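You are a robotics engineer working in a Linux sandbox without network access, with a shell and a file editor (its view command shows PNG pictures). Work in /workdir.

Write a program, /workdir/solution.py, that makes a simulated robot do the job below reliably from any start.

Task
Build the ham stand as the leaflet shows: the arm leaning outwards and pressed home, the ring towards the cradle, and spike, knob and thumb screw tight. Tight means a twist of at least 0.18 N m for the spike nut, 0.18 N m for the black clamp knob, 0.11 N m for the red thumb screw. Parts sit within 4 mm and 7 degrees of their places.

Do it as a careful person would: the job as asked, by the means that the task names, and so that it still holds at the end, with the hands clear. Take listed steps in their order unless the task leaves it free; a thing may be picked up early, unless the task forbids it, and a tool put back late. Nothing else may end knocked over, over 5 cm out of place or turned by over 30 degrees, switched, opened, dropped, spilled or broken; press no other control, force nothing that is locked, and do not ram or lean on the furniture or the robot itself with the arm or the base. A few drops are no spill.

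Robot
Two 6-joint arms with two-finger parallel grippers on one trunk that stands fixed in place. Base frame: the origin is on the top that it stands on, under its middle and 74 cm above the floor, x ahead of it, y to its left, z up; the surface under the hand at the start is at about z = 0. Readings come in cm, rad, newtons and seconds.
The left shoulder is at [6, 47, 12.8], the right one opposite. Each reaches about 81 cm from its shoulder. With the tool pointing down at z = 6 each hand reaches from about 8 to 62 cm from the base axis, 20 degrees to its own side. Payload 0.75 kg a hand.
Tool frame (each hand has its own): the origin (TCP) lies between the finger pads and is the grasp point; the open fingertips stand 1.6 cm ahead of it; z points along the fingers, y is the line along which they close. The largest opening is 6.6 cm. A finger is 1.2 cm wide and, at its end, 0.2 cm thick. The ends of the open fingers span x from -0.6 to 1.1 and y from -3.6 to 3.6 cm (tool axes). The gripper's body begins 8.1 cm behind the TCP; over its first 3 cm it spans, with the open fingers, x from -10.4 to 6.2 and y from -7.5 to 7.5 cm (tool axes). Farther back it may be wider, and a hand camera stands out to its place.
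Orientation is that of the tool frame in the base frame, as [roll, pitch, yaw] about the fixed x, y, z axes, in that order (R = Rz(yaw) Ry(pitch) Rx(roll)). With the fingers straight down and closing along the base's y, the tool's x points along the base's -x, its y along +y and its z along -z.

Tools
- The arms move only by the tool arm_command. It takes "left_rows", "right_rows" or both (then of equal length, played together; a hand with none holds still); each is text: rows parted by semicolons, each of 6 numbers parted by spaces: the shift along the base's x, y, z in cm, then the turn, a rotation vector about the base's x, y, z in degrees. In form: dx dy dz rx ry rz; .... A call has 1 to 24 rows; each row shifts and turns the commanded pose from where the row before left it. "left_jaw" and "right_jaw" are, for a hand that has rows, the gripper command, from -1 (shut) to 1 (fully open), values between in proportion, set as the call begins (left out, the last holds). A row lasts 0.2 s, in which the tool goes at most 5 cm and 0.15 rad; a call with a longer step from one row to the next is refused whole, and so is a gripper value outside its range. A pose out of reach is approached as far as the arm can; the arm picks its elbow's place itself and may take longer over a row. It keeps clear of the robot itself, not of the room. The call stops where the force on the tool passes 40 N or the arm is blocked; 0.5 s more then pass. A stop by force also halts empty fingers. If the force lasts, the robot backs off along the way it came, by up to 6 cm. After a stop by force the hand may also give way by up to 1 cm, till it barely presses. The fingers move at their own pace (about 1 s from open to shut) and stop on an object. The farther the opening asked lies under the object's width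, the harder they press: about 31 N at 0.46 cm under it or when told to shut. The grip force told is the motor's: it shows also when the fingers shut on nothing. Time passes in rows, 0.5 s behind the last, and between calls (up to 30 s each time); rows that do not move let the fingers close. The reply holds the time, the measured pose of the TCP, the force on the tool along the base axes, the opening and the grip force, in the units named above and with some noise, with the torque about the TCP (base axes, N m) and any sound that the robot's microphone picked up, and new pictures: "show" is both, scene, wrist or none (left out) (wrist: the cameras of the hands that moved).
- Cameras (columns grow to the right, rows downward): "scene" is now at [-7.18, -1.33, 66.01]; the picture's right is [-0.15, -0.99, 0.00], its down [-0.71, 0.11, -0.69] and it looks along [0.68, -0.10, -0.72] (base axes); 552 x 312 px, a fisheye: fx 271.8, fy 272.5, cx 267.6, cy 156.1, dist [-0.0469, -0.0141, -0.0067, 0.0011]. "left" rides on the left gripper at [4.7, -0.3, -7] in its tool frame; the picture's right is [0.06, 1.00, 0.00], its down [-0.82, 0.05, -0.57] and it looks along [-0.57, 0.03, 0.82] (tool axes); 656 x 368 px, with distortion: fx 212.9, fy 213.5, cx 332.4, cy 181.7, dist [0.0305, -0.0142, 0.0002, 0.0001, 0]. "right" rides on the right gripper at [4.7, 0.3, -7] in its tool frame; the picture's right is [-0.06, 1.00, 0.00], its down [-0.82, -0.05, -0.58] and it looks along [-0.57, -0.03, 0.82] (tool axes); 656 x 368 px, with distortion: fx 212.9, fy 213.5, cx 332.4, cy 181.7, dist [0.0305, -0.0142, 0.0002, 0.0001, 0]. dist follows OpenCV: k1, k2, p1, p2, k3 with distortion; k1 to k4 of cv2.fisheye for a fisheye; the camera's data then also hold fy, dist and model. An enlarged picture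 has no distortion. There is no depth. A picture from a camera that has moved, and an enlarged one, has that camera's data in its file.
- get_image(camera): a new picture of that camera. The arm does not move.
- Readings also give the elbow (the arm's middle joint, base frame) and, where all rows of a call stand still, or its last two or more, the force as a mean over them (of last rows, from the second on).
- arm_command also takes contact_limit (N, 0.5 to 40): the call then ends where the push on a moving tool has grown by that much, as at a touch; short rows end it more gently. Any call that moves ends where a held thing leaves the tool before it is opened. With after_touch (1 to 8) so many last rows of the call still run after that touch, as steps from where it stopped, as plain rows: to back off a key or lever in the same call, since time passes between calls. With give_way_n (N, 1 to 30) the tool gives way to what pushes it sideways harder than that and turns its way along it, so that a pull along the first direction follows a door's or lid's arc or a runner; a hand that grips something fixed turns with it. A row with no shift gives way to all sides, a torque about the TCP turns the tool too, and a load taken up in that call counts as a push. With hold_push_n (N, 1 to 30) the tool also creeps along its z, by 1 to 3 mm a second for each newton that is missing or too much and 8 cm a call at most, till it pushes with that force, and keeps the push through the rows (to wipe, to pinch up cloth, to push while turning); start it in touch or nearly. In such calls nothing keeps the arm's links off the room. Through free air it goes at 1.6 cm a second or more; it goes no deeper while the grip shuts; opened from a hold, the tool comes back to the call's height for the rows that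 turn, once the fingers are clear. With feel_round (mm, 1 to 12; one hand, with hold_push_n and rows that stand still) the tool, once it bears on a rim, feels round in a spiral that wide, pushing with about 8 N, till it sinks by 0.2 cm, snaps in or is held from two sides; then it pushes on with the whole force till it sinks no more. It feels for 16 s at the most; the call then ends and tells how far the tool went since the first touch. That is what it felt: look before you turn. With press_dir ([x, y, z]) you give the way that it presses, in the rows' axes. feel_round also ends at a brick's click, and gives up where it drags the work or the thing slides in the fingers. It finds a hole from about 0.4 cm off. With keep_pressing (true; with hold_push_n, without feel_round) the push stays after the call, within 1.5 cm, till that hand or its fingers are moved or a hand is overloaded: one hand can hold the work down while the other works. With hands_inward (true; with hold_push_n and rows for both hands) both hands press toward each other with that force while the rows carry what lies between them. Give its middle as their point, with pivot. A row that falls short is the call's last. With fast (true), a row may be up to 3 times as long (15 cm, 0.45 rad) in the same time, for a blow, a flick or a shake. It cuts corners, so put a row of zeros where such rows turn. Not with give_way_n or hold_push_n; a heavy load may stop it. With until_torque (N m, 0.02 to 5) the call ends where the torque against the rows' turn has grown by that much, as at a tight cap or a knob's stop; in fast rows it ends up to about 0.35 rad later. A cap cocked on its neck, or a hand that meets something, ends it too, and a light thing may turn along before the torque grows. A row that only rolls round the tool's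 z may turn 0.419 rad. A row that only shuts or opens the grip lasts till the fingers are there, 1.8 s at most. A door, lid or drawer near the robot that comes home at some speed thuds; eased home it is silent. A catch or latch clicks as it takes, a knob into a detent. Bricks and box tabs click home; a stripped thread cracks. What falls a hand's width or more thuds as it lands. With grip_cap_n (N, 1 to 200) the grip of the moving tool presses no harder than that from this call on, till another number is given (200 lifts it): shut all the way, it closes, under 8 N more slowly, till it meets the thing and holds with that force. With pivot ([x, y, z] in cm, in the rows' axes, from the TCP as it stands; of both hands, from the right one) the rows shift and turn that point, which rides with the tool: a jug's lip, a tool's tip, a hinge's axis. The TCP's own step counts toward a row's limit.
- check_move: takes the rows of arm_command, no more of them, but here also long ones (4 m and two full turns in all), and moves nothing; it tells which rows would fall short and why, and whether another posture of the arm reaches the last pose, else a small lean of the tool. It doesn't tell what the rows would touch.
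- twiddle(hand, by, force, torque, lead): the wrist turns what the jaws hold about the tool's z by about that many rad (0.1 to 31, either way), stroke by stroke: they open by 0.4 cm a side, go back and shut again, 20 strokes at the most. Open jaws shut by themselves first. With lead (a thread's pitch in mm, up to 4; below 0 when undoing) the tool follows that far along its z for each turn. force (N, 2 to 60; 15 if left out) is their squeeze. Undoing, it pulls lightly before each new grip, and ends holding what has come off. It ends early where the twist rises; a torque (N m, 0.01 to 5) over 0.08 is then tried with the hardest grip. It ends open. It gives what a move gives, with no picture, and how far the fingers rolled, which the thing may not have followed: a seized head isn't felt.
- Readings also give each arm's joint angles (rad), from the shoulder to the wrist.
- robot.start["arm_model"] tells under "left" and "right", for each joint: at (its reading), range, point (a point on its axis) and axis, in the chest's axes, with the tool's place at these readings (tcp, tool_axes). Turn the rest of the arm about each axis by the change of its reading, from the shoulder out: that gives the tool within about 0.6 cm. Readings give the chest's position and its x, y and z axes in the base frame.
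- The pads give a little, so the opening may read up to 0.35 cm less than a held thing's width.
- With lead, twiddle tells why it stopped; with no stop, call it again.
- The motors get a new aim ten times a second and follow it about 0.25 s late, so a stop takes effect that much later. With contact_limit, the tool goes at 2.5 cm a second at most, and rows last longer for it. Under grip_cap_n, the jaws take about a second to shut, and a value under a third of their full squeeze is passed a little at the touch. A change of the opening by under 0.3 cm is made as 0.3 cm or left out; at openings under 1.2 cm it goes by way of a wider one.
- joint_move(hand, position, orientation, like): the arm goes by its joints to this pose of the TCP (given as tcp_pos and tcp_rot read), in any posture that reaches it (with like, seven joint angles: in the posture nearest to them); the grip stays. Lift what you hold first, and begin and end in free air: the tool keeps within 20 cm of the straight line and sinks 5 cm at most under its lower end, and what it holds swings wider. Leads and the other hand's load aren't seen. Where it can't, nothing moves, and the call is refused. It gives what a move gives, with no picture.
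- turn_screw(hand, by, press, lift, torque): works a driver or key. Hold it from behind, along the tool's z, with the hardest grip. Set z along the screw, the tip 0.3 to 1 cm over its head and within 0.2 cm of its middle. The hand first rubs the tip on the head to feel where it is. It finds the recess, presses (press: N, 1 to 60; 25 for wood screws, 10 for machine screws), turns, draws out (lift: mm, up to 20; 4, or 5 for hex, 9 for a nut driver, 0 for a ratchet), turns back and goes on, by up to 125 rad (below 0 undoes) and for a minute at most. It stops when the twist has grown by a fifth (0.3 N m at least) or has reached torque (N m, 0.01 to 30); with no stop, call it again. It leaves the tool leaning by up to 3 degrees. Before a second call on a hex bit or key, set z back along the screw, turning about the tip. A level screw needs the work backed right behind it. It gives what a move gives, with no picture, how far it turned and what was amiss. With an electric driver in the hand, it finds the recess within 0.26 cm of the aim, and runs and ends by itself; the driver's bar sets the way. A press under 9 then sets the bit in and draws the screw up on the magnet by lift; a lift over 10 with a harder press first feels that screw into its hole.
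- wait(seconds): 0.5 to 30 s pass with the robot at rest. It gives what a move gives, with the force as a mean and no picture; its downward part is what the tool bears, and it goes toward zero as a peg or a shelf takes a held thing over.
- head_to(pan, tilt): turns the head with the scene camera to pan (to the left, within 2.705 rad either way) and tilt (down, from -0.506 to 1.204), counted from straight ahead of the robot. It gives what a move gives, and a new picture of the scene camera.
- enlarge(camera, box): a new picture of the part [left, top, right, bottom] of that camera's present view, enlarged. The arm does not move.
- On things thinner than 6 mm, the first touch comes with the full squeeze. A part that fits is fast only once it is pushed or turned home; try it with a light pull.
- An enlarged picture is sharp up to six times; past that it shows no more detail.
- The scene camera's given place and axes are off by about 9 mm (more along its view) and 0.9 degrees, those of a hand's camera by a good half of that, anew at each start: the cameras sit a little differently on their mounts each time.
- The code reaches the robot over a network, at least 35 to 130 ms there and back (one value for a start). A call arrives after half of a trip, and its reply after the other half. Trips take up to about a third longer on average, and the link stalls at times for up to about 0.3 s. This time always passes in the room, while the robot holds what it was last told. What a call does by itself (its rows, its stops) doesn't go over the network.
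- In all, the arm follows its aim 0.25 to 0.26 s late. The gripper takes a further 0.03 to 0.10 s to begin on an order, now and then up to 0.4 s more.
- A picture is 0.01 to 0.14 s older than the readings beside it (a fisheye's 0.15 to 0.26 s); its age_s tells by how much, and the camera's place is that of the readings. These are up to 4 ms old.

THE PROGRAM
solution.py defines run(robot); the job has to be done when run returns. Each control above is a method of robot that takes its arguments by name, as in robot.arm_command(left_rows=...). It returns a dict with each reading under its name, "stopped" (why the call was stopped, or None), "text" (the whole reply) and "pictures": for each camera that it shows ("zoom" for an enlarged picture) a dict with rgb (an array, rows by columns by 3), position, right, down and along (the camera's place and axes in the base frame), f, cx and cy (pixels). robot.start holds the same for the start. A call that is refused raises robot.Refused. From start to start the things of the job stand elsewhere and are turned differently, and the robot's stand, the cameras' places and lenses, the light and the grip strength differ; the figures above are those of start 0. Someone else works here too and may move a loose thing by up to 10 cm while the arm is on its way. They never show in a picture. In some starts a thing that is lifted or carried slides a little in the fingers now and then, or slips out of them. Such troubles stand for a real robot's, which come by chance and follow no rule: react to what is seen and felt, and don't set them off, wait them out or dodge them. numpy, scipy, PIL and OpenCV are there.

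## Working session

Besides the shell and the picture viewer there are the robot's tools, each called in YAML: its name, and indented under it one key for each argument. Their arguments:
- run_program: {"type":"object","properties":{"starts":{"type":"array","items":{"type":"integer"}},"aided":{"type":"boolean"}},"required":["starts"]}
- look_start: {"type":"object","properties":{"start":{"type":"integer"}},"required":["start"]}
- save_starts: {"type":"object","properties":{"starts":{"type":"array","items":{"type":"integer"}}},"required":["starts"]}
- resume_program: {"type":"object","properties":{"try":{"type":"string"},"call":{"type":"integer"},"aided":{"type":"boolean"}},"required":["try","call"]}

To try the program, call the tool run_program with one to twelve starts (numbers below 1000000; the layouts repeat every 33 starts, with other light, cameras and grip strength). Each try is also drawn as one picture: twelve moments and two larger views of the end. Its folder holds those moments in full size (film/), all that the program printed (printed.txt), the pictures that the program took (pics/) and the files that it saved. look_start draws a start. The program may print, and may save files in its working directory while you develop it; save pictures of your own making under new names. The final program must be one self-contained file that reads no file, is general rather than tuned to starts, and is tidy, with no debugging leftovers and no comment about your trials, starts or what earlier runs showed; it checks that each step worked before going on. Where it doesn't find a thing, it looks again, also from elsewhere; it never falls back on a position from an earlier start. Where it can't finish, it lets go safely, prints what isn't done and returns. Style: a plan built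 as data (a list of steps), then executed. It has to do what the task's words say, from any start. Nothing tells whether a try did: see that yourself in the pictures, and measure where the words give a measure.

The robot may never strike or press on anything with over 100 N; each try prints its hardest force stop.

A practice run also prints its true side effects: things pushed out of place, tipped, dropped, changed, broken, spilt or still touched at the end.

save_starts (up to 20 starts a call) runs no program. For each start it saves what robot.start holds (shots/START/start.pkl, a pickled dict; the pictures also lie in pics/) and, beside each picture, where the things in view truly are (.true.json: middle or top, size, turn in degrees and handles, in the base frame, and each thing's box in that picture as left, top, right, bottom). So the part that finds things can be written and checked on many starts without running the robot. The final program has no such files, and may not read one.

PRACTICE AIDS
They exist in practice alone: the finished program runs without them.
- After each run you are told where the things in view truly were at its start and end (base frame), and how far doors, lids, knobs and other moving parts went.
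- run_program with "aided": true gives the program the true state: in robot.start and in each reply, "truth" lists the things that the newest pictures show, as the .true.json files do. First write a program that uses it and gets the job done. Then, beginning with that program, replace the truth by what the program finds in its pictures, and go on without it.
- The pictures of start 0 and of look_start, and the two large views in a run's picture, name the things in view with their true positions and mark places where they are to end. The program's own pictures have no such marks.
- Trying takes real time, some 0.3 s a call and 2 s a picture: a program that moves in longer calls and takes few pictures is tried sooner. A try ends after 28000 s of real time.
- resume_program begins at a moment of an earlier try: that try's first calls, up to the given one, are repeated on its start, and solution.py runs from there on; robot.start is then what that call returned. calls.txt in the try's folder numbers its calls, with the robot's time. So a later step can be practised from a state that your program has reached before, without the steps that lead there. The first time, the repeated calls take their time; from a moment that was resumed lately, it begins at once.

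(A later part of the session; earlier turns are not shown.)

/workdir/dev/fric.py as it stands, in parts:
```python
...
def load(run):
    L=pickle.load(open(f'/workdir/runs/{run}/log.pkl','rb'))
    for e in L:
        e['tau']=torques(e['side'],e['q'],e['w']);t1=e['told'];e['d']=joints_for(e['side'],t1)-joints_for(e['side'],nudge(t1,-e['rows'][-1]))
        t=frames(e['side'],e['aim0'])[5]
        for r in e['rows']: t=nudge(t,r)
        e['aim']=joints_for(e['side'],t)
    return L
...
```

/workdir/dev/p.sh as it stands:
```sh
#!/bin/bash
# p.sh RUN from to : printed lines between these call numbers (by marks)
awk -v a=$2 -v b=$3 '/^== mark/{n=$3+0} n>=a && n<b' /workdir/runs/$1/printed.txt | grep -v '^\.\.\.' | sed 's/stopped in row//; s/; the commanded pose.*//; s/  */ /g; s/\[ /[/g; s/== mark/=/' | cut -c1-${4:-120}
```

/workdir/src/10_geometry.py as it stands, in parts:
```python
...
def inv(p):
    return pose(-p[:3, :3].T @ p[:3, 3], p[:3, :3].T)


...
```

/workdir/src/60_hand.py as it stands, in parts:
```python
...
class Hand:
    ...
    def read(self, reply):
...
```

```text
                                                                                                                                                                                                                                                                                                                                                                                                                                                                                                                                                                                                                                                                                                                                                                                                                                                                                                                                                                                                                                                                                                                                                                                                                                                                                                                                           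                                                                                                                                                                                                                                                                                                                                                                                                                                                                                                                                                                                                                                                                                                                                                                                                                                                                                                                                              
calls 192 real 738 s | GAVE UP at ('tighten', 'nut') | 192:there is no room to turn nut | 192:there is no room to turn nut | 192:there is no room to turn nut | 192:there is no room to turn nut | 192:there is no room to turn nut | 192:there is no room to turn nut | 192:there is no room to turn nut

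start 45: the program ran to its end; ended at 1698 s after 1131 calls; force stops 0; side effects: none; picture: runs/031_start45/film.png
truly, at the start (base frame, cm): slate stand base middle [26.7, 0.6, 3.3], turned 32.0 degrees; steel drip dish middle [28.0, 48.2, 1.0], turned 125.0 degrees; black spacer middle [28.8, 21.2, 1.0], turned 106.0 degrees; steel ham cradle middle [12.4, 28.0, 2.1], turned -179.0 degrees; hoof ring middle [37.6, -44.4, 4.3], turned -130.0 degrees; thick brass washer middle [27.7, -29.1, 0.5], turned -112.0 degrees; spike nut middle [41.2, 22.4, 1.3], turned -145.0 degrees; wooden stand arm middle [46.9, -20.8, 1.7], turned -121.0 degrees; black clamp knob middle [36.0, -22.7, 1.4], turned 77.0 degrees; red thumb screw middle [15.5, -33.5, 0.9], turned 61.0 degrees; small parts holder middle [44.5, -30.0, 1.2], turned 180.0 degrees; leaflet middle [65.2, 6.6, 13.3], turned -88.0 degrees
truly, at the end (base frame, cm): slate stand base middle [25.9, 7.9, 3.3], turned 49.0 degrees; steel drip dish middle [18.6, -0.5, 3.3], turned 34.0 degrees; black spacer middle [18.8, -0.5, 3.7], turned 75.0 degrees; steel ham cradle middle [18.7, -0.5, 6.8], turned -130.0 degrees; hoof ring middle [34.7, 18.0, 21.1], turned 48.0 degrees; thick brass washer middle [36.5, 19.9, 18.1], turned 178.0 degrees; spike nut middle [18.7, -0.4, 7.5], turned 159.0 degrees; wooden stand arm middle [35.5, 18.9, 10.9], turned 49.0 degrees; black clamp knob middle [36.4, 20.0, 19.9], turned 116.0 degrees; red thumb screw middle [32.8, 15.8, 25.6], turned 159.0 degrees; small parts holder middle [44.5, -30.0, 1.2], turned 180.0 degrees
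                                                                                                                                                                                                                                                                                                                                                                                                                                                                                                                                                                                                                                                                                                                                                                                                                                                                                                                                                                                                                                                                                                                                                                                                                                                                                                                                                                                                                                                                                                                                                                                                                                                                                                                                                                                                                                                                                                                                                                                                                                                                                                                                                                                                                                                                                                                                                                                                                                                                                                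                                                                            
calls 1131 real 2308 s

start 49: the program ran to its end; ended at 1409 s after 831 calls; force stops 0; side effects: none; picture: runs/031_start49/film.png
truly, at the start (base frame, cm): slate stand base middle [24.1, 7.4, 3.3], turned 78.0 degrees; steel drip dish middle [56.2, 34.3, 1.0], turned -32.0 degrees; black spacer middle [47.5, 12.7, 1.0], turned 176.0 degrees; steel ham cradle middle [54.9, 50.3, 2.1], turned 9.0 degrees; hoof ring middle [22.6, -20.7, 4.3], turned 97.0 degrees; thick brass washer middle [23.5, -36.6, 0.5], turned -142.0 degrees; spike nut middle [42.9, 38.3, 1.3], turned -133.0 degrees; wooden stand arm middle [40.8, -18.7, 1.7], turned 93.0 degrees; black clamp knob middle [41.7, 1.1, 1.4], turned -120.0 degrees; red thumb screw middle [45.9, -5.6, 0.9], turned 177.0 degrees; small parts holder middle [44.5, -25.0, 1.2], turned -180.0 degrees; leaflet middle [64.8, -1.2, 13.3], turned -97.0 degrees
truly, at the end (base frame, cm): slate stand base middle [24.1, 7.4, 3.3], turned 79.0 degrees; steel drip dish middle [22.0, -3.3, 3.3], turned -101.0 degrees; black spacer middle [21.9, -3.4, 3.7], turned 165.0 degrees; steel ham cradle middle [21.9, -3.4, 6.8], turned 78.0 degrees; hoof ring middle [26.8, 20.6, 21.1], turned 78.0 degrees; thick brass washer middle [27.4, 23.1, 18.1], turned 31.0 degrees; spike nut middle [21.9, -3.4, 7.5], turned 41.0 degrees; wooden stand arm middle [27.0, 21.7, 10.9], turned 78.0 degrees; black clamp knob middle [27.3, 23.1, 19.9], turned -82.0 degrees; red thumb screw middle [26.2, 17.7, 25.6], turned 172.0 degrees; small parts holder middle [44.5, -25.0, 1.2], turned -180.0 degrees
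                                                                                                                                                                                                                                                                                                                                                                                                                                                                                                                                                                                                                                                                                                                                                                                                                                                                                                                                                                                                                                                                                                                                                                                                                                                                                                                                                                                                                                                                                                                                                                                                                                                                                                                                                                                                                                                                                                                                                                                                                                                                                                                                                                                                                                                                                                                                                                                                                                                                                                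   
calls 831 real 2007 s | 399:washer has slipped out of fingers | 719:screw does not go onto ring

start 50: the program ran to its end; ended at 426 s after 216 calls; force stops 0; side effects: none; picture: runs/031_start50/film.png
truly, at the start (base frame, cm): slate stand base middle [31.3, -2.4, 3.3], turned 0.0 degrees; steel drip dish middle [59.5, 29.6, 1.0], turned 24.0 degrees; black spacer middle [39.0, 36.4, 1.0], turned -91.0 degrees; steel ham cradle middle [27.9, 38.3, 2.1], turned -44.0 degrees; hoof ring middle [20.8, -21.3, 4.3], turned 125.0 degrees; thick brass washer middle [46.9, -36.9, 0.5], turned -10.0 degrees; spike nut middle [47.9, 37.3, 1.3], turned -160.0 degrees; wooden stand arm middle [35.6, -36.6, 1.7], turned 175.0 degrees; black clamp knob middle [22.7, -39.1, 1.4], turned -144.0 degrees; red thumb screw middle [43.8, -32.2, 0.9], turned -146.0 degrees; small parts holder middle [44.5, -25.0, 1.2], turned 180.0 degrees; leaflet middle [63.7, -1.8, 13.3], turned -95.0 degrees
truly, at the end (base frame, cm): slate stand base middle [28.1, 11.1, 3.3], turned 37.0 degrees; steel drip dish middle [19.3, 4.6, 3.3], turned -33.0 degrees; black spacer middle [19.3, 4.6, 3.7], turned -145.0 degrees; steel ham cradle middle [19.3, 4.6, 6.8], turned -143.0 degrees; hoof ring middle [20.8, -21.3, 4.3], turned 125.0 degrees; thick brass washer middle [46.9, -36.9, 0.5], turned -10.0 degrees; spike nut middle [19.2, 4.5, 8.1], turned 138.0 degrees; wooden stand arm middle [35.6, -36.6, 1.7], turned 175.0 degrees; black clamp knob middle [22.7, -39.1, 1.4], turned -144.0 degrees; red thumb screw middle [43.8, -32.2, 0.9], turned -146.0 degrees; small parts holder middle [44.5, -25.0, 1.2], turned 180.0 degrees
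                                                                                                                                                                                                                                                                                                                                                                                                                                                                                                                                                                                                                                                                                                                                                                                                                                                                                                                                                                                                                                                                                                                                                                                                                                                                                                                                                                                                                                                                                                                                                                                                                                                                                                                                                                                                                                                                                                                                                                                                                                                                                                                                                                                                                                                                                         
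calls 216 real 834 s | GAVE UP at ('tighten', 'nut') | 214:there is no room to turn nut | 215:there is no room to turn nut | 215:there is no room to turn nut | 215:there is no room to turn nut | 215:there is no room to turn nut | 216:there is no room to turn nut | 216:there is no room to turn nut

start 54: the program ran to its end; ended at 517 s after 295 calls; force stops 0; side effects: none; picture: runs/031_start54/film.png
truly, at the start (base frame, cm): slate stand base middle [27.2, -9.5, 3.3], turned -10.0 degrees; steel drip dish middle [42.0, 37.1, 1.0], turned 101.0 degrees; black spacer middle [35.9, 19.2, 1.0], turned -99.0 degrees; steel ham cradle middle [13.3, 14.7, 2.1], turned 77.0 degrees; hoof ring middle [54.0, -41.0, 4.3], turned -24.0 degrees; thick brass washer middle [17.4, -58.9, 0.5], turned -173.0 degrees; spike nut middle [15.7, 25.1, 1.3], turned 94.0 degrees; wooden stand arm middle [32.7, -45.6, 1.7], turned 33.0 degrees; black clamp knob middle [22.7, -27.7, 1.4], turned 153.0 degrees; red thumb screw middle [44.0, -29.5, 0.9], turned -29.0 degrees; leaflet middle [60.2, -6.0, 13.3], turned -95.0 degrees; small parts holder middle [39.5, -40.0, 1.2], turned 180.0 degrees
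truly, at the end (base frame, cm): slate stand base middle [25.3, -13.5, 3.3], turned -23.0 degrees; steel drip dish middle [15.2, -9.2, 3.3], turned 17.0 degrees; black spacer middle [15.2, -9.2, 3.7], turned -138.0 degrees; steel ham cradle middle [15.2, -9.2, 6.8], turned -23.0 degrees; hoof ring middle [54.0, -41.0, 4.3], turned -24.0 degrees; thick brass washer middle [17.4, -58.9, 0.5], turned -173.0 degrees; spike nut middle [15.2, -9.2, 8.1], turned -163.0 degrees; wooden stand arm middle [32.7, -45.6, 1.7], turned 33.0 degrees; black clamp knob middle [22.7, -27.7, 1.4], turned 153.0 degrees; red thumb screw middle [44.0, -29.5, 0.9], turned -29.0 degrees; small parts holder middle [39.5, -40.0, 1.2], turned 180.0 degrees; leaflet middle [60.2, -6.0, 13.3], turned -95.0 degrees
                                                                                                                                                                                                                                                                                                                                                                                                                                                                                                                                                                                                                                                                                                                                                                                                                                                                                                                                                                                                                                                                                                                                                                                                                                                                                                                                                                                                                                                                                                                                                                                                                                                                 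                                                                                                                                                                                                                                                                                                                                                                                                                                                                                                                                                                                     
calls 295 real 911 s | GAVE UP at ('tighten', 'nut') | 240:there is no room to turn nut | 240:there is no room to turn nut | 240:there is no room to turn nut | 260:there is no room to turn nut | 260:there is no room to turn nut | 260:there is no room to turn nut | 295:there is no room to turn nut | 295:there is no room to turn nut

start 55: the program ran to its end; ended at 375 s after 199 calls; force stops 0; side effects: none; picture: runs/031_start55/film.png
truly, at the start (base frame, cm): slate stand base middle [29.7, 4.5, 3.3], turned -33.0 degrees; steel drip dish middle [53.9, 37.8, 1.0], turned -87.0 degrees; black spacer middle [29.7, 47.9, 1.0], turned -129.0 degrees; steel ham cradle middle [20.2, 32.7, 2.1], turned 9.0 degrees; hoof ring middle [17.2, -21.7, 4.3], turned -101.0 degrees; thick brass washer middle [22.1, -40.3, 0.5], turned 84.0 degrees; spike nut middle [41.0, 48.8, 1.3], turned 42.0 degrees; wooden stand arm middle [43.5, -43.3, 1.7], turned -34.0 degrees; black clamp knob middle [29.0, -37.9, 1.4], turned 179.0 degrees; red thumb screw middle [32.4, -21.3, 0.9], turned 148.0 degrees; small parts holder middle [44.5, -25.0, 1.2], turned 180.0 degrees; leaflet middle [61.7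, 2.2, 13.3], turned -92.0 degrees
truly, at the end (base frame, cm): slate stand base middle [16.5, 14.4, 3.3], turned -34.0 degrees; steel drip dish middle [7.4, 20.6, 3.3], turned -166.0 degrees; black spacer middle [7.4, 20.4, 3.7], turned 152.0 degrees; steel ham cradle middle [7.4, 20.5, 6.8], turned -34.0 degrees; hoof ring middle [17.2, -21.7, 4.3], turned -101.0 degrees; thick brass washer middle [22.1, -40.3, 0.5], turned 84.0 degrees; spike nut middle [7.4, 20.5, 8.1], turned 165.0 degrees; wooden stand arm middle [43.5, -43.3, 1.7], turned -34.0 degrees; black clamp knob middle [29.0, -37.9, 1.4], turned 179.0 degrees; red thumb screw middle [32.4, -21.3, 0.9], turned 148.0 degrees; small parts holder middle [44.5, -25.0, 1.2], turned 180.0 degrees
                                                                                                                                                                                                                                                                                                                                                                                                                                                                                                                                                                                                                                                                                                                                                                                                                                                                                                                                                                                                                                                                                                                                                                                                                                                                                                                                                                                                                                                                                                                                                                                                                                                                                            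                                                                                                                                                                                                                                                                                                                                                                                                                                                                                                                                                                                             
calls 199 real 807 s | GAVE UP at ('tighten', 'nut') | 199:there is no room to turn nut | 199:there is no room to turn nut | 199:there is no room to turn nut | 199:there is no room to turn nut | 199:there is no room to turn nut | 199:there is no room to turn nut | 199:there is no room to turn nut

start 53: the program ran to its end; ended at 1007 s after 510 calls; force stops 1, the hardest at 40 N; side effects: none; picture: runs/031_start53/film.png
truly, at the start (base frame, cm): slate stand base middle [26.0, 5.0, 3.3], turned -90.0 degrees; steel drip dish middle [49.6, 35.6, 1.0], turned 91.0 degrees; black spacer middle [34.2, 39.3, 1.0], turned 41.0 degrees; steel ham cradle middle [21.8, 36.0, 2.1], turned 138.0 degrees; hoof ring middle [13.2, -31.4, 4.3], turned 22.0 degrees; thick brass washer middle [40.1, -3.9, 0.5], turned 158.0 degrees; spike nut middle [32.6, 52.4, 1.3], turned -56.0 degrees; wooden stand arm middle [44.6, -22.3, 1.7], turned -158.0 degrees; black clamp knob middle [13.4, -4.8, 1.4], turned 41.0 degrees; red thumb screw middle [39.1, -11.4, 0.9], turned -47.0 degrees; leaflet middle [55.7, 1.8, 13.3], turned -86.0 degrees; small parts holder middle [34.5, -25.0, 1.2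], turned 180.0 degrees
truly, at the end (base frame, cm): slate stand base middle [25.7, 2.0, 3.3], turned -91.0 degrees; steel drip dish middle [25.7, 13.0, 3.3], turned -57.0 degrees; black spacer middle [25.8, 13.0, 3.7], turned 9.0 degrees; steel ham cradle middle [27.2, 27.7, 2.5], turned 161.0 degrees; hoof ring middle [13.2, -31.4, 4.3], turned 22.0 degrees; thick brass washer middle [40.1, -3.9, 0.5], turned 158.0 degrees; spike nut middle [32.6, 52.4, 1.3], turned -56.0 degrees; wooden stand arm middle [44.6, -22.3, 1.7], turned -158.0 degrees; black clamp knob middle [13.4, -4.8, 1.4], turned 41.0 degrees; red thumb screw middle [39.1, -11.4, 0.9], turned -47.0 degrees; leaflet middle [55.7, 1.8, 13.3], turned -86.0 degrees; small parts holder middle [34.5, -25.0, 1.2], turned 180.0 degrees
                                                                                                                                                                                                                                                                                                                                                                                                                                                                                                                                                                                                                                                                                                                                                                                                                                                                                                                                                                                                                                                                                                                                                                                                                                                                                                                                                                                                                                                                                                                                                                                                                                                  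                                                                                                                                                                                                                                                                                                                                                                                                                                                                                                                                                             
calls 510 real 1221 s | GAVE UP at ('fit', 'cradle') | 102:dish is not where it should be | 174:cradle has slipped out of fingers | 189:cradle has slipped out of fingers | 271:cradle is nowhere to be seen | 305:no hand can bring cradle to its place | 386:cradle is nowhere to be seen | 404:no hand can bring cradle to its place | 408:no hand can bring cradle to its place

start 64: the program ran to its end; ended at 462 s after 268 calls; force stops 0; side effects: none; picture: runs/031_start64/film.png
truly, at the start (base frame, cm): slate stand base middle [36.0, 5.0, 3.3], turned -90.0 degrees; steel drip dish middle [48.0, 36.6, 1.0], turned 103.0 degrees; black spacer middle [21.6, 19.4, 1.0], turned 82.0 degrees; steel ham cradle middle [19.5, 34.0, 2.1], turned -71.0 degrees; hoof ring middle [22.1, -9.6, 4.3], turned 109.0 degrees; thick brass washer middle [48.1, -5.9, 0.5], turned 52.0 degrees; spike nut middle [49.0, 14.9, 1.3], turned 158.0 degrees; wooden stand arm middle [42.1, -33.4, 1.7], turned 52.0 degrees; black clamp knob middle [30.2, -30.6, 1.4], turned -99.0 degrees; red thumb screw middle [46.5, -18.8, 0.9], turned -32.0 degrees; small parts holder middle [44.5, -25.0, 1.2], turned 180.0 degrees; leaflet middle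 [63.0, 6.0, 13.3], turned -91.0 degrees
truly, at the end (base frame, cm): slate stand base middle [28.1, 0.1, 3.3], turned -109.0 degrees; steel drip dish middle [31.6, 10.5, 3.3], turned 55.0 degrees; black spacer middle [31.7, 10.5, 3.7], turned 91.0 degrees; steel ham cradle middle [31.7, 10.5, 6.8], turned -109.0 degrees; hoof ring middle [24.2, -40.1, 4.3], turned 120.0 degrees; thick brass washer middle [48.1, -5.9, 0.5], turned 52.0 degrees; spike nut middle [31.7, 10.5, 8.1], turned -173.0 degrees; wooden stand arm middle [42.1, -33.4, 1.7], turned 52.0 degrees; black clamp knob middle [30.2, -30.6, 1.4], turned -99.0 degrees; red thumb screw middle [46.5, -18.8, 0.9], turned -32.0 degrees; leaflet middle [63.0, 6.0, 13.3], turned -91.0 degrees; small parts holder middle [44.5, -25.0, 1.2], turned 180.0 degrees
                                                                                                                                                                                                                                                                                                                                                                                                                                                                                                                                                                                                                                                                                                                                                                                                                                                                                                                                                                                                                                                                                                                                                                                                                                                                                                                                                                                                                                                                                                                                                                                                                              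                                                                                                                                                                                                                                                                                                                                                                                                                                                                                                                                                                                                                                                           
calls 268 real 892 s | GAVE UP at ('tighten', 'nut') | 268:there is no room to turn nut | 268:there is no room to turn nut | 268:there is no room to turn nut | 268:there is no room to turn nut | 268:there is no room to turn nut | 268:there is no room to turn nut | 268:there is no room to turn nut

start 59: the program ran to its end; ended at 1393 s after 839 calls; force stops 0; side effects: none; picture: runs/031_start59/film.png
truly, at the start (base frame, cm): slate stand base middle [26.0, -12.0, 3.3], turned 145.0 degrees; steel drip dish middle [59.0, 26.4, 1.0], turned 38.0 degrees; black spacer middle [24.9, 24.5, 1.0], turned 22.0 degrees; steel ham cradle middle [18.7, 13.6, 2.1], turned 95.0 degrees; hoof ring middle [30.8, -36.8, 4.3], turned 162.0 degrees; thick brass washer middle [36.6, -64.2, 0.5], turned 112.0 degrees; spike nut middle [43.4, 17.4, 1.3], turned 20.0 degrees; wooden stand arm middle [56.6, -43.5, 1.7], turned 25.0 degrees; black clamp knob middle [16.1, -33.2, 1.4], turned 134.0 degrees; red thumb screw middle [41.2, -35.1, 0.9], turned -47.0 degrees; leaflet middle [63.4, -15.8, 13.3], turned -87.0 degrees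; small parts holder middle [44.5, -45.0, 1.2], turned -180.0 degrees
truly, at the end (base frame, cm): slate stand base middle [26.4, -13.4, 3.3], turned 144.0 degrees; steel drip dish middle [35.3, -19.8, 3.3], turned -15.0 degrees; black spacer middle [35.3, -19.9, 3.7], turned 122.0 degrees; steel ham cradle middle [35.3, -19.9, 6.8], turned -33.0 degrees; hoof ring middle [15.5, -5.6, 21.1], turned 143.0 degrees; spike nut middle [35.3, -19.9, 7.5], turned 145.0 degrees; wooden stand arm middle [14.5, -4.9, 10.9], turned 144.0 degrees; black clamp knob middle [13.4, -4.1, 19.9], turned 95.0 degrees; red thumb screw middle [17.8, -7.4, 25.6], turned -122.0 degrees; small parts holder middle [44.5, -45.0, 1.2], turned -180.0 degrees
                                                                                                                                                                                                                                                                                                                                                                                                                                                                                                                                                                                                                                                                                                                                                                                                                                                                                                                                                                                                                                                                                                                                                                                                                                                                                                                                                                                                                                                                                                                                                                                                                                                                                                                    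                                                                                                                                                                                                                                                                                                                                                                                                                                                                                                                                                                                                                                                                                                                                                                                                                     
calls 839 real 2047 s | 333:nut is not where it should be

start 60: the program ran to its end; ended at 1469 s after 934 calls; force stops 3, the hardest at 40 N; side effects: none; picture: runs/031_start60/film.png
truly, at the start (base frame, cm): slate stand base middle [28.2, -6.2, 3.3], turned 26.0 degrees; steel drip dish middle [31.7, 21.2, 1.0], turned -83.0 degrees; black spacer middle [37.8, 32.2, 1.0], turned -175.0 degrees; steel ham cradle middle [15.1, 23.0, 2.1], turned 176.0 degrees; hoof ring middle [27.5, -27.6, 4.3], turned -177.0 degrees; thick brass washer middle [34.7, -49.0, 0.5], turned -84.0 degrees; spike nut middle [52.5, 14.5, 1.3], turned 135.0 degrees; wooden stand arm middle [34.5, -53.0, 1.7], turned 38.0 degrees; black clamp knob middle [58.1, -47.5, 1.4], turned 13.0 degrees; red thumb screw middle [33.1, -36.2, 0.9], turned 32.0 degrees; small parts holder middle [44.5, -35.0, 1.2], turned 180.0 degrees; leaflet middle [65.5, -13.3, 13.3], turned -87.0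 degrees
truly, at the end (base frame, cm): slate stand base middle [16.2, -15.4, 3.3], turned 30.0 degrees; steel drip dish middle [6.7, -21.0, 3.3], turned -8.0 degrees; black spacer middle [6.7, -20.9, 3.7], turned -9.0 degrees; steel ham cradle middle [6.7, -20.9, 6.8], turned -151.0 degrees; hoof ring middle [27.9, -8.6, 21.1], turned 29.0 degrees; thick brass washer middle [30.2, -7.4, 18.1], turned -110.0 degrees; spike nut middle [6.7, -20.9, 7.5], turned -174.0 degrees; wooden stand arm middle [28.9, -8.1, 10.9], turned 30.0 degrees; black clamp knob middle [30.1, -7.4, 19.9], turned 74.0 degrees; red thumb screw middle [25.3, -10.1, 25.6], turned 166.0 degrees; small parts holder middle [44.5, -35.0, 1.2], turned 180.0 degrees
                                                                                                                                                                                                                                                                                                                                                                                                                                                                                                                                                                                                                                                                                                                                                                                                                                                                                                                                                                                                                                                                                                                                                                                                                                                                                                                                                                                                                                                                                                                                                                                                                                                                                                                    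                                                                                                                                                                                                                                                                                                                                                                                                                                                                                                                                                                                                                                                                                                                                                                                    
calls 934 real 2031 s | 136:dish is not where it should be | 570:knob does not go onto arm
```

```bash
cd /workdir; for s in 39 45 49 59 60; do echo "== $s"; grep -E 'stroke|twists|^(nut|knob|screw) \[|SOUND' runs/031_start$s/printed.txt | sed 's/  */ /g; s/\[ /[/g' | awk '/stroke/{ if ($0 ~ /True/ || prev ~ /twists/) print; else n++; prev=$0; next} {if (n) print " (" n " free)"; n=0; print; prev=$0}' | cut -c1-150; done
```

```text
== 39
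 stroke 5.74 h 0.11 T -0.02 op 2.47 0.0 True [0.12 1.1 0.29]
 (5 free)
 twists [0.05 0.04 0.07 0.01 0.02 0.06 0.06 0.11 0.1 ]
 stroke 0.31 h 0.28 T 0.10 op 2.43 2.43 False [-0.01 -0.14 -0.01]
 stroke 1.79 h 0.27 T -0.20 op 2.47 1.63 True [0.76 -1.34 0.02]
 twists [0.02 0.1 0.18 0.17 0.12 0.13 0.15 0.18 0.21 0.2 0.22 0.17 0.24 0.22 0.23 0.25 0.31 0.29 0.29 0.32 0.36]
 stroke 0.43 h 0.18 T 0.36 op 2.47 2.43 True [0.16 -0.08 -0.1 ]
nut [-0.03 0.01 0.19 0.09 -0.54 28.56]
 SOUND 342 heard: snap
 stroke 0.34 h -0.10 T -0.16 op 3.31 3.27 True [-0.05 0.04 -0.07]
 (26 free)
 twists [0.2 0.22 0.29 0.29 0.31 0.29 0.34 0.33]
 stroke 0.13 h -0.11 T 0.33 op 3.27 3.23 True [-0.04 0.02 -0.04]
knob [-0.01 -0. -0.08 -0.22 0.47 -9.51]
 stroke 0.86 h 0.04 T -0.22 op 3.34 3.34 True [-0. 0.02 0.03]
 (11 free)
 twists [0.16 0.2 0.19 0.41]
 stroke 0.04 h 0.02 T 0.41 op 3.27 3.27 True [0. 0.03 -0.07]
screw [0. 0.01 0.01 1.33 0.33 89.03]
== 45
 stroke 0.43 h 0.13 T -0.18 op 2.48 2.45 True [-0.08 -0.09 -0.05]
 (46 free)
 twists [0.21 0.27 0.23 0.24 0.25 0.31 0.3 0.28 0.22 0.24 0.14 0.24 0.22 0.2 0.19 0.11 0.17 0.21 0.26 0.24 0.25 0.29 0.31 0.32 0.3 0.34 0.39]
 stroke 0.53 h 0.13 T 0.39 op 2.5 2.45 True [-0.21 -0.14 -0.02]
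nut [0. -0. 0.14 0.13 -0.6 -25.93]
 SOUND 639 heard: snap
 stroke 0.52 h 0.02 T -0.27 op 3.25 3.27 True [-0.05 0.06 -0.04]
 (26 free)
 twists [0.26 0.42]
 stroke 0.02 h 0.01 T 0.42 op 3.25 3.25 True [-0.02 -0.04 0.02]
knob [0. 0. -0.02 0.03 0.31 -15.22]
 stroke 1.36 h 0.07 T -0.21 op 3.35 3.35 True [-0.09 -0.05 -0.08]
 (11 free)
 twists [0.25 0.23]
 stroke 0.03 h 0.03 T 0.23 op 3.3 3.3 True [-0.05 -0. 0.02]
screw [0.01 0. 0.04 -0.46 0.7 110.79]
== 49
 stroke 3.61 h 0.08 T -0.20 op 2.52 2.46 True [0.11 0.02 -0.04]
 (5 free)
 twists [0.3 0.37]
 stroke 0.02 h 0.02 T 0.37 op 2.46 2.46 True [0.04 0.02 0.11]
nut [-0. 0. 0.03 0.24 1. -128.16]
 SOUND 325 heard: snap
 stroke 0.27 h 0.04 T -0.23 op 3.32 3.32 True [-0.01 -0.07 0.06]
 (26 free)
 twists [0.23 0.36 0.38]
 stroke 0.03 h 0.03 T 0.38 op 3.24 3.24 True [-0.02 -0.04 0.05]
knob [-0.01 0.01 -0.01 -0.46 -0.02 -40.04]
 stroke 0.97 h 0.11 T -0.25 op 3.34 3.34 True [0. -0.04 -0.01]
 (11 free)
 twists [0.22 0.26]
 stroke 0.03 h 0.08 T 0.26 op 3.28 3.28 True [0. -0.03 0.03]
screw [0. 0. 0.08 0.43 0.68 93.37]
== 59
 stroke 5.48 h 0.11 T 0.06 op 2.47 0.0 True [-0.06 1.1 0.03]
 stroke 4.48 h 0.10 T -0.23 op 2.52 2.47 True [0.1 -0.02 -0.2 ]
 (5 free)
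 twists [0.24 0.28 0.26 0.31 0.21 0.23 0.27 0.15 0.14 0.16 0.13 0.05 0.16 0.16 0.17 0.23 0.34 0.35]
 stroke 0.35 h 0.02 T 0.35 op 2.5 2.45 True [-0.07 0. 0.11]
nut [-0. 0.01 0.02 0.4 0.65 -139.66]
 SOUND 413 heard: snap
 stroke 0.29 h 0.01 T -0.25 op 3.26 3.26 True [0.06 -0.07 -0.06]
 (26 free)
 twists [0.31 0.34]
 stroke 0.02 h -0.00 T 0.34 op 3.29 3.29 True [0. -0.01 0.05]
knob [-0.01 -0. -0.01 -0.03 0.94 165.52]
 stroke 2.05 h 0.08 T -0.21 op 3.34 3.36 True [-0.02 -0.01 -0.07]
 (11 free)
 twists [0.2 0.23 0.24]
 stroke 0.04 h 0.03 T 0.24 op 3.29 3.29 True [0.08 -0.03 0.06]
screw [0.01 -0. 0.05 0.46 0.82 94.86]
== 60
 stroke 1.11 h 0.11 T -0.21 op 2.52 2.45 True [0.03 0. -0.06]
 (19 free)
 twists [0.23 0.25 0.19 0.31 0.32 0.31 0.35]
 stroke 0.11 h 0.09 T 0.35 op 2.45 2.45 True [0.07 0.05 -0.03]
nut [-0. 0. 0.09 0.21 0.48 45.69]
 SOUND 485 heard: snap
 stroke 1.10 h 0.05 T -0.24 op 3.26 3.26 True [0.01 -0.01 -0.01]
 (27 free)
 twists [0.29 0.31 0.35]
 stroke 0.04 h 0.02 T 0.35 op 3.26 3.26 True [-0.02 -0.05 -0.12]
knob [-0. 0.03 0.02 0.75 -0.25 36.61]
 stroke 3.12 h 0.06 T -0.09 op 3.33 3.33 True [-0.04 -0.07 -0.1 ]
 (11 free)
 twists [0.2 0.23 0.22 0.22 0.25]
 stroke 0.09 h 0.01 T 0.25 op 3.26 3.26 True [0.01 0.03 0.06]
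screw [-0. 0. 0.01 0.17 0.2 137.21]
```

```bash
cd /workdir && dev/p.sh 031_start53 85 320 130 | grep -v '^#.*WARY' | head -90
```

```text
= 96: begin make_room
= 96: begin fit dish
dish plan l(51, 41 t 0) l(b 30, 16 t 0) 6s
 #20 left dish sup 0.07 surp 1.0 d [-0.15 -0.16 -0.14] [-0.2 0.3 -0.4]
fit: the dish is not where it should be
= 102: begin find_all
dish 1.88; #21 chart left dish[52. 30.2 1. ] MISSING [] []
= 105: begin fit dish
dish plan l(57, 30 t 5) l(b 22, 10 t 5) 2s
 #22 left dish sup 0.88 surp 1.3 d [-0.05 -0.02 0.12] [0.1 0.1 -0. ]
 #23 left dish sup 0.86 surp 0.9 d [0.04 -0.01 0.07] [-0. 0. -0.3]
 #24 left dish sup 0.87 surp 1.2 d [-0.06 -0.09 0.2 ] [0.4 0.5 0.3]
= 115: pick dish
dish plan l(b 22, 10 t 5) 0s
 #25 left dish sup 0.81 surp 0.9 d [-0.04 0.04 -0.09] [0. 0.5 0.1]
 #25 left base sup 0.79 surp 1.2 d [0.14 0.11 -0.05] [-0.1 -0.2 -0.1]
 dish through gate 4.25 [-0.16 -0.1 3.59] axis [0.2 0.2] yaw -60.0 F [0.7, 0.6, 3.5] op 0.27
 dish through gate 3.16 [-0.04 -0.03 2.6 ] axis [-0. 0.1] yaw -60.3 F [1.4, -2.6, 3.6] op 0.27
 dish down [0.01 -0.03 0.08] axis [0. 0.] yaw -60.1 F [2.2, -2.2, 10.6] op 0.27
 #26 left dish sup 0.93 surp 0.8 d [-0.06 -0.02 0.08] [0.1 0. -0.1]
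= 134: let_go dish
= 134: begin fit spacer
spacer plan l(35, 40 t 0) l(b 26, 13 t 0) 15s
 #27 left spacer sup 0.76 surp 2.5 d [-0.22 -0.36 -0.01] [0.1 -0.9 0.5]
 #27 left spacer WARY sup 0.77 surp 0.9 d [-0.22 -0.36 -0.02] [0.1 -1. 3. ]
 #28 left spacer sup 0.76 surp 0.9 d [-0.03 -0.02 0.05] [0.5 -0.1 -0. ]
 #29 left spacer sup 0.73 surp 0.5 d [-0.03 0.01 0.08] [-0.1 1. 0.1]
= 145: pick spacer
spacer plan l(b 26, 13 t 1) 0s
 #30 left spacer sup 0.71 surp 0.5 d [0. 0.01 0.01] [0.2 -0.4 -0.1]
 #30 left base sup 0.84 surp 1.1 d [0.12 0.05 -0.04] [-0. -0.1 0.1]
 #30 left dish sup 0.98 surp 1.1 d [-0.07 0.02 0.04] [-0. 0. -0.]
 spacer through gate 3.85 [-0.12 0.02 3.31] axis [-0. -0.3] yaw 60.1 F [0.9, -0.2, 3.9] op 4.06
 spacer through gate 2.76 [-0.06 -0.02 2.09] axis [0.3 0.1] yaw 59.8 F [0.3, -1.0, 4.3] op 4.06
 spacer down [-0.03 0.03 0.08] axis [0. -0.1] yaw 59.8 F [3.1, -2.7, 12.3] op 4.06
 #31 left spacer sup 0.81 surp 0.8 d [0.05 0.07 0.03] [-0.2 -0. 0.6]
= 160: let_go spacer
= 160: begin fit cradle
cradle plan l(22, 36 t 0) l(b 26, 13 t 0) 0s
 #32 left cradle sup 0.87 surp 1.3 d [0.11 0.02 0.05] [0.1 -0.3 -0.4]
 #33 left cradle sup 0.88 surp 0.7 d [-0.01 -0.02 0.04] [0.1 -0.1 -0.1]
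 #34 left cradle sup 0.89 surp 0.6 d [-0.05 0.03 -0. ] [0.1 -0. 0. ]
= 173: pick cradle
cradle plan l(b 26, 13 t 0) 0s
 STOPPED 5 (left hand): the held thing left the tool
fit: the cradle has slipped out of the fingers
= 174: begin find_all
cradle 1.69; #35 chart left cradle[25.4 28.9 2.1] MISSING [] []
= 177: begin fit cradle
cradle plan l(26, 29 t10) l(b 27, 13 t10) 0s
 #36 left cradle sup 0.84 surp 0.8 d [0.04 0.05 0. ] [0.2 -0.2 -0.1]
 #37 left cradle sup 0.88 surp 0.8 d [0.01 0.01 -0.03] [0.1 -0.2 -0.1]
 #38 left cradle sup 0.93 surp 0.6 d [-0.02 0.04 -0.01] [-0.1 -0.5 -0.1]
= 188: pick cradle
cradle plan l(b 27, 13 t10) 0s
 STOPPED 7 (left hand): the held thing left the tool
 SOUND 189 heard: thud
fit: the cradle has slipped out of the fingers
= 189: begin find_all
 #39 chart left MISSING ['cradle'] [('cradle', 1.06), ('cradle', 0.92)]
 #40 chart scene MISSING ['cradle'] [('cradle', 0.99)]
 #41 chart left MISSING ['cradle'] []
 #42 right base sup 0.83 surp 2.5 d [-0.42 -0.1 -0.22] [-0.1 0.5 0.3]
 #42 right holder sup 0.92 surp 2.0 d [-0.09 0.25 0.25] [-0. 0. -0.]
 #42 right arm sup 0.74 surp 2.8 d [-0.22 0.09 0.13] [0.3 0. 0.1]
 #42 right arm WARY sup 0.79 surp 1.6 d [-0.3 0.21 0.28] [0.4 -0.4 0.3]
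 #42 right ring sup 0.78 surp 0.6 d [0.06 0.02 0.05] [0. 0. 0.]
 #42 right washer sup 0.88 surp 1.1 d [0.02 0.1 -0.3 ] [-0. -0.2 0.2]
 #42 right knob sup 0.82 surp 2.3 d [-0.1 0.15 -0.2 ] [-0.8 -0.5 -0. ]
 #42 right knob WARY sup 0.88 surp 1.2 d [-0.1 0.23 -0.24] [-0.7 -1.3 1.5]
 #42 right screw sup 0.74 surp 1.4 d [-0.04 -0.03 -0.04] [-0.1 0.2 -1. ]
 #43 chart right MISSING ['cradle'] []
 #44 left base sup 0.88 surp 2.8 d [-0.29 0.21 -0.38] [0.3 0.1 -0.1]
 #44 left washer sup 0.86 surp 2.3 d [0. -0.27 0.02] [-0. -0.2 -0.2]
 #45 chart left MISSING ['cradle'] [('cradle', 1.0)]
 #47 chart right MISSING ['cradle'] []
 #48 left nut sup 0.79 surp 1.0 d [-0.18 0.02 -0.15] [0. 0.1 -0.3]
 #49 chart left MISSING ['cradle'] [('cradle', 1.05)]
 #50 right base sup 0.82 surp 0.8 d [-0.01 0.16 -0.01] [0.1 -0.1 0.1]
 #50 right base WARY sup 0.86 surp 1.0 d [0. 0.18 0.02] [0.2 -1. 0.1]
 #50 right ring sup 0.78 surp 1.3 d [-0.02 0.14 0.14] [0. 0.2 -0.2]
 #50 right knob sup 0.78 surp 1.7 d [-0.03 0.27 -0.56] [-0.8 -0.2 -2.3]
 #51 chart right MISSING ['cradle'] []
 #52 left base sup 0.92 surp 0.8 d [-0.05 -0.07 -0.05] [-0.1 0.1 0.1]
 #53 chart left MISSING ['cradle'] []
 #54 right ring sup 0.55 surp 1.7 d [-0.11 0.45 0.21] [0.8 0.1 -0. ]
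 #54 right ring WARY sup 0.69 surp 1.5 d [-0.29 1.09 0.18] [0.4 0.4 0.4]
 #55 chart right MISSING ['cradle'] []
 #56 chart left MISSING ['cradle'] []
 #57 right leaflet sup 0.81 surp 2.4 d [-0.16 0.32 -0.09] [-0.2 0.2 -0.1]
```

```bash
cd /workdir && cat dev/log.py; cat > /tmp/t.py <<'EOF'
exec(open('/workdir/dev/tools.py').read())
np.set_printoptions(precision=2)
for s in (39,59,45,49,60):
    L=pickle.load(open(f'runs/031_start{s}/log.pkl','rb'))
    for a,b in zip(L,L[1:]):
        if 'until_torque' in b['o'] and 2.3<a['op']<2.7 and (b['stopped'] or b['op']<2.3):
            d=(inv(b['told'])@a['told'])[:3,3]
            print(s,b['n'],b['side'],'nut in tool',d,'op',b['op'],'q',b['q'],'w',b['w'],(b['stopped'] or '')[:90])
EOF
python /tmp/t.py; grep -h -B3 -A3 'left the tool' runs/02[3-9]*/printed.txt runs/031_start49/printed.txt | grep -E 'plan|STOPPED|chart|SOUND' | cut -c1-120; grep 'base sup' runs/031_start39/printed.txt | sed 's/  */ /g' | tail -12
```

```text
exec(open('/workdir/dev/tools.py').read())
np.set_printoptions(precision=2)
L=pickle.load(open(f'runs/{sys.argv[1]}/log.pkl','rb'));a,b=map(int,sys.argv[2:4])
for e in L:
    if a<=e['n']<=b: print(e['n'],e['side'][0],len(e['rows']),'cmd',e['rows'].sum(0)[:3],'at',e['told'][:3,3],'F',e['w'][:3].round(0),'T',e['w'][3:],'op',e['op'],e['o'] or '',(e['stopped'] or '')[:40])
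39 224 right nut in tool [-0.93  0.22  0.28] op 0.0 q [ 1.15  0.74  1.09 -0.07  1.27  2.91] w [-2.5  -6.1  -1.7   0.27  0.01  0.  ] stopped in row 18 (right hand): the held thing left the tool; the commanded pose is now th
39 246 right nut in tool [-1.46 -0.23 -0.17] op 1.63 q [ 1.13  0.72  1.12 -0.1   1.35 -1.07] w [-1.2  -0.8   1.4  -0.15  0.23 -0.23] stopped in row 14 (right hand): the torque grew by the amount asked; the commanded pose is
59 329 right nut in tool [-0.9   0.54  0.18] op 0.0 q [0.77 0.48 1.52 0.   1.13 2.66] w [ 4.6   5.2   1.1  -0.2   0.21  0.06] stopped in row 17 (right hand): the held thing left the tool; the commanded pose is now th
59 346 right nut in tool [ 0.06  0.14 -0.09] op 2.47 q [ 0.74  0.45  1.57 -0.01  1.14  1.59] w [ 1.3   2.6   0.4   0.07  0.13 -0.23] stopped in row 10 (right hand): the torque grew by the amount asked; the commanded pose is
45 542 right nut in tool [-0.02 -0.01 -0.01] op 2.45 q [ 1.3   0.7   1.18 -0.    1.27  0.87] w [-1.3  -2.6  -0.5  -0.07  0.14 -0.18] stopped in row 5 (right hand): the torque grew by the amount asked; the commanded pose is 
49 241 right nut in tool [-0.05  0.03 -0.05] op 2.46 q [1.21 0.63 1.27 0.04 1.24 0.75] w [-2.7  -6.5  -2.3   0.35 -0.11 -0.21] stopped in row 4 (right hand): the torque grew by the amount asked; the commanded pose is 
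60 435 right nut in tool [ 0.02 -0.   -0.07] op 2.45 q [ 1.51  0.02  2.12  0.04  1.04 -0.9 ] w [-0.2   0.7   1.3  -0.29 -0.02 -0.2 ] stopped in row 9 (right hand): the torque grew by the amount asked; the commanded pose is 
nut plan l(46, 31 t44) l(44, 30 t 0) l(b 26, 11 t 0) 1s
   STOPPED stopped in row 1 (left hand): the held thing left the tool; the commanded pose is now the measured one
nut 1.37;    #35 chart left nut[45.7 29.8  1.3] MISSING []
nut plan l(45, 30 t45) l(39, 34 t45) l(38, 34 t 0) l(b 26, 11 t 0) 2s
   STOPPED stopped in row 8 (left hand): the torque grew by the amount asked; the commanded pose is now the measured one
   STOPPED stopped in row 1 (left hand): the held thing left the tool; the commanded pose is now the measured one
   STOPPED stopped in row 9 (left hand): the torque grew by the amount asked; the commanded pose is now the measured one
   STOPPED stopped in row 1 (left hand): the held thing left the tool; the commanded pose is now the measured one
nut plan l(b 23, -3 t 0) 0s
   STOPPED stopped in row 3 (left hand): the held thing left the tool; the commanded pose is now the measured one
nut 1.01;    #40 chart left nut[42.4 40.2  2. ] MISSING []
nut plan l(42, 40 t 0) l(b 23, -3 t 1) 1s
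   STOPPED stopped in row 12 (left hand): the held thing left the tool; the commanded pose is now the measured one
cradle plan l(b  7, 20 t 5) 0s
   STOPPED stopped in row 6 (left hand): the held thing left the tool; the commanded pose is now the measured one
cradle 1.66;    #48 chart left cradle[24.  35.5  2.1] MISSING []
cradle plan l(24, 35 t 5) l(b  7, 20 t 5) 0s
   STOPPED stopped in row 16 (left hand): the held thing left the tool; the commanded pose is now the measured one
   STOPPED stopped in row 4 (left hand): the force on the tool passed its limit at 45 N (the readings are from after the
   STOPPED stopped in row 15 (left hand): the torque grew by the amount asked; the commanded pose is now the measured on
   STOPPED stopped in row 1 (left hand): the held thing left the tool; the commanded pose is now the measured one
   STOPPED stopped in row 18 (left hand): the held thing left the tool; the commanded pose is now the measured one
   STOPPED stopped in row 12 (left hand): the held thing left the tool; the commanded pose is now the measured one
   STOPPED stopped in row 8 (right hand): the arm was blocked; the commanded pose is now the measured one
   STOPPED stopped in row 6 (right hand): the held thing left the tool; the commanded pose is now the measured one
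washer plan r(12,-16 t 1) l(12,-16 t20) l(a 27, 24 t20) 5s
   STOPPED stopped in row 5 (right hand): the held thing left the tool; the commanded pose is now the measured one
washer 1.57;    #68 chart right washer[ 22.8 -32.    0.4] MISSING [] []
 #11 right base sup 0.87 surp 1.8 d [ 0.2 -0.06 0.1 ] [-0. -0.1 -0.2]
 #15 left base sup 0.69 surp 0.1 d [-0.01 0.01 0.01] [ 0. 0. -0.]
 #20 left base sup 0.88 surp 1.0 d [-0.02 0.06 -0.05] [ 0.1 -0. 0.1]
 #25 left base sup 0.86 surp 1.0 d [0.04 0.06 0.05] [0. 0. 0.1]
 #35 left base sup 0.85 surp 0.4 d [-0.04 0.04 -0. ] [0. 0. 0.]
 #50 left base sup 0.47 surp 1.1 d [-0.11 -0.1 0.1 ] [-0.1 0. -0.1]
 #51 scene base sup 0.28 surp 0.5 d [ 0.04 0.01 -0.08] [-0. -0. 0.]
 #73 left base sup 0.81 surp 2.6 d [-0.15 -0.12 -0.31] [-0. 0.1 -0.2]
 #84 left base sup 0.75 surp 2.2 d [-0.1 -0.14 -0.04] [-0.2 0.1 -0.5]
 #103 scene base sup 0.42 surp 2.9 d [-0.36 -0.09 0.59] [-0. -0.1 -0. ]
 #105 scene base sup 0.89 surp 0.4 d [ 0.03 0.01 -0.05] [0. 0.1 0. ]
 #108 scene base sup 0.89 surp 0.3 d [ 0.03 0.01 -0.05] [-0. 0. -0.]
```

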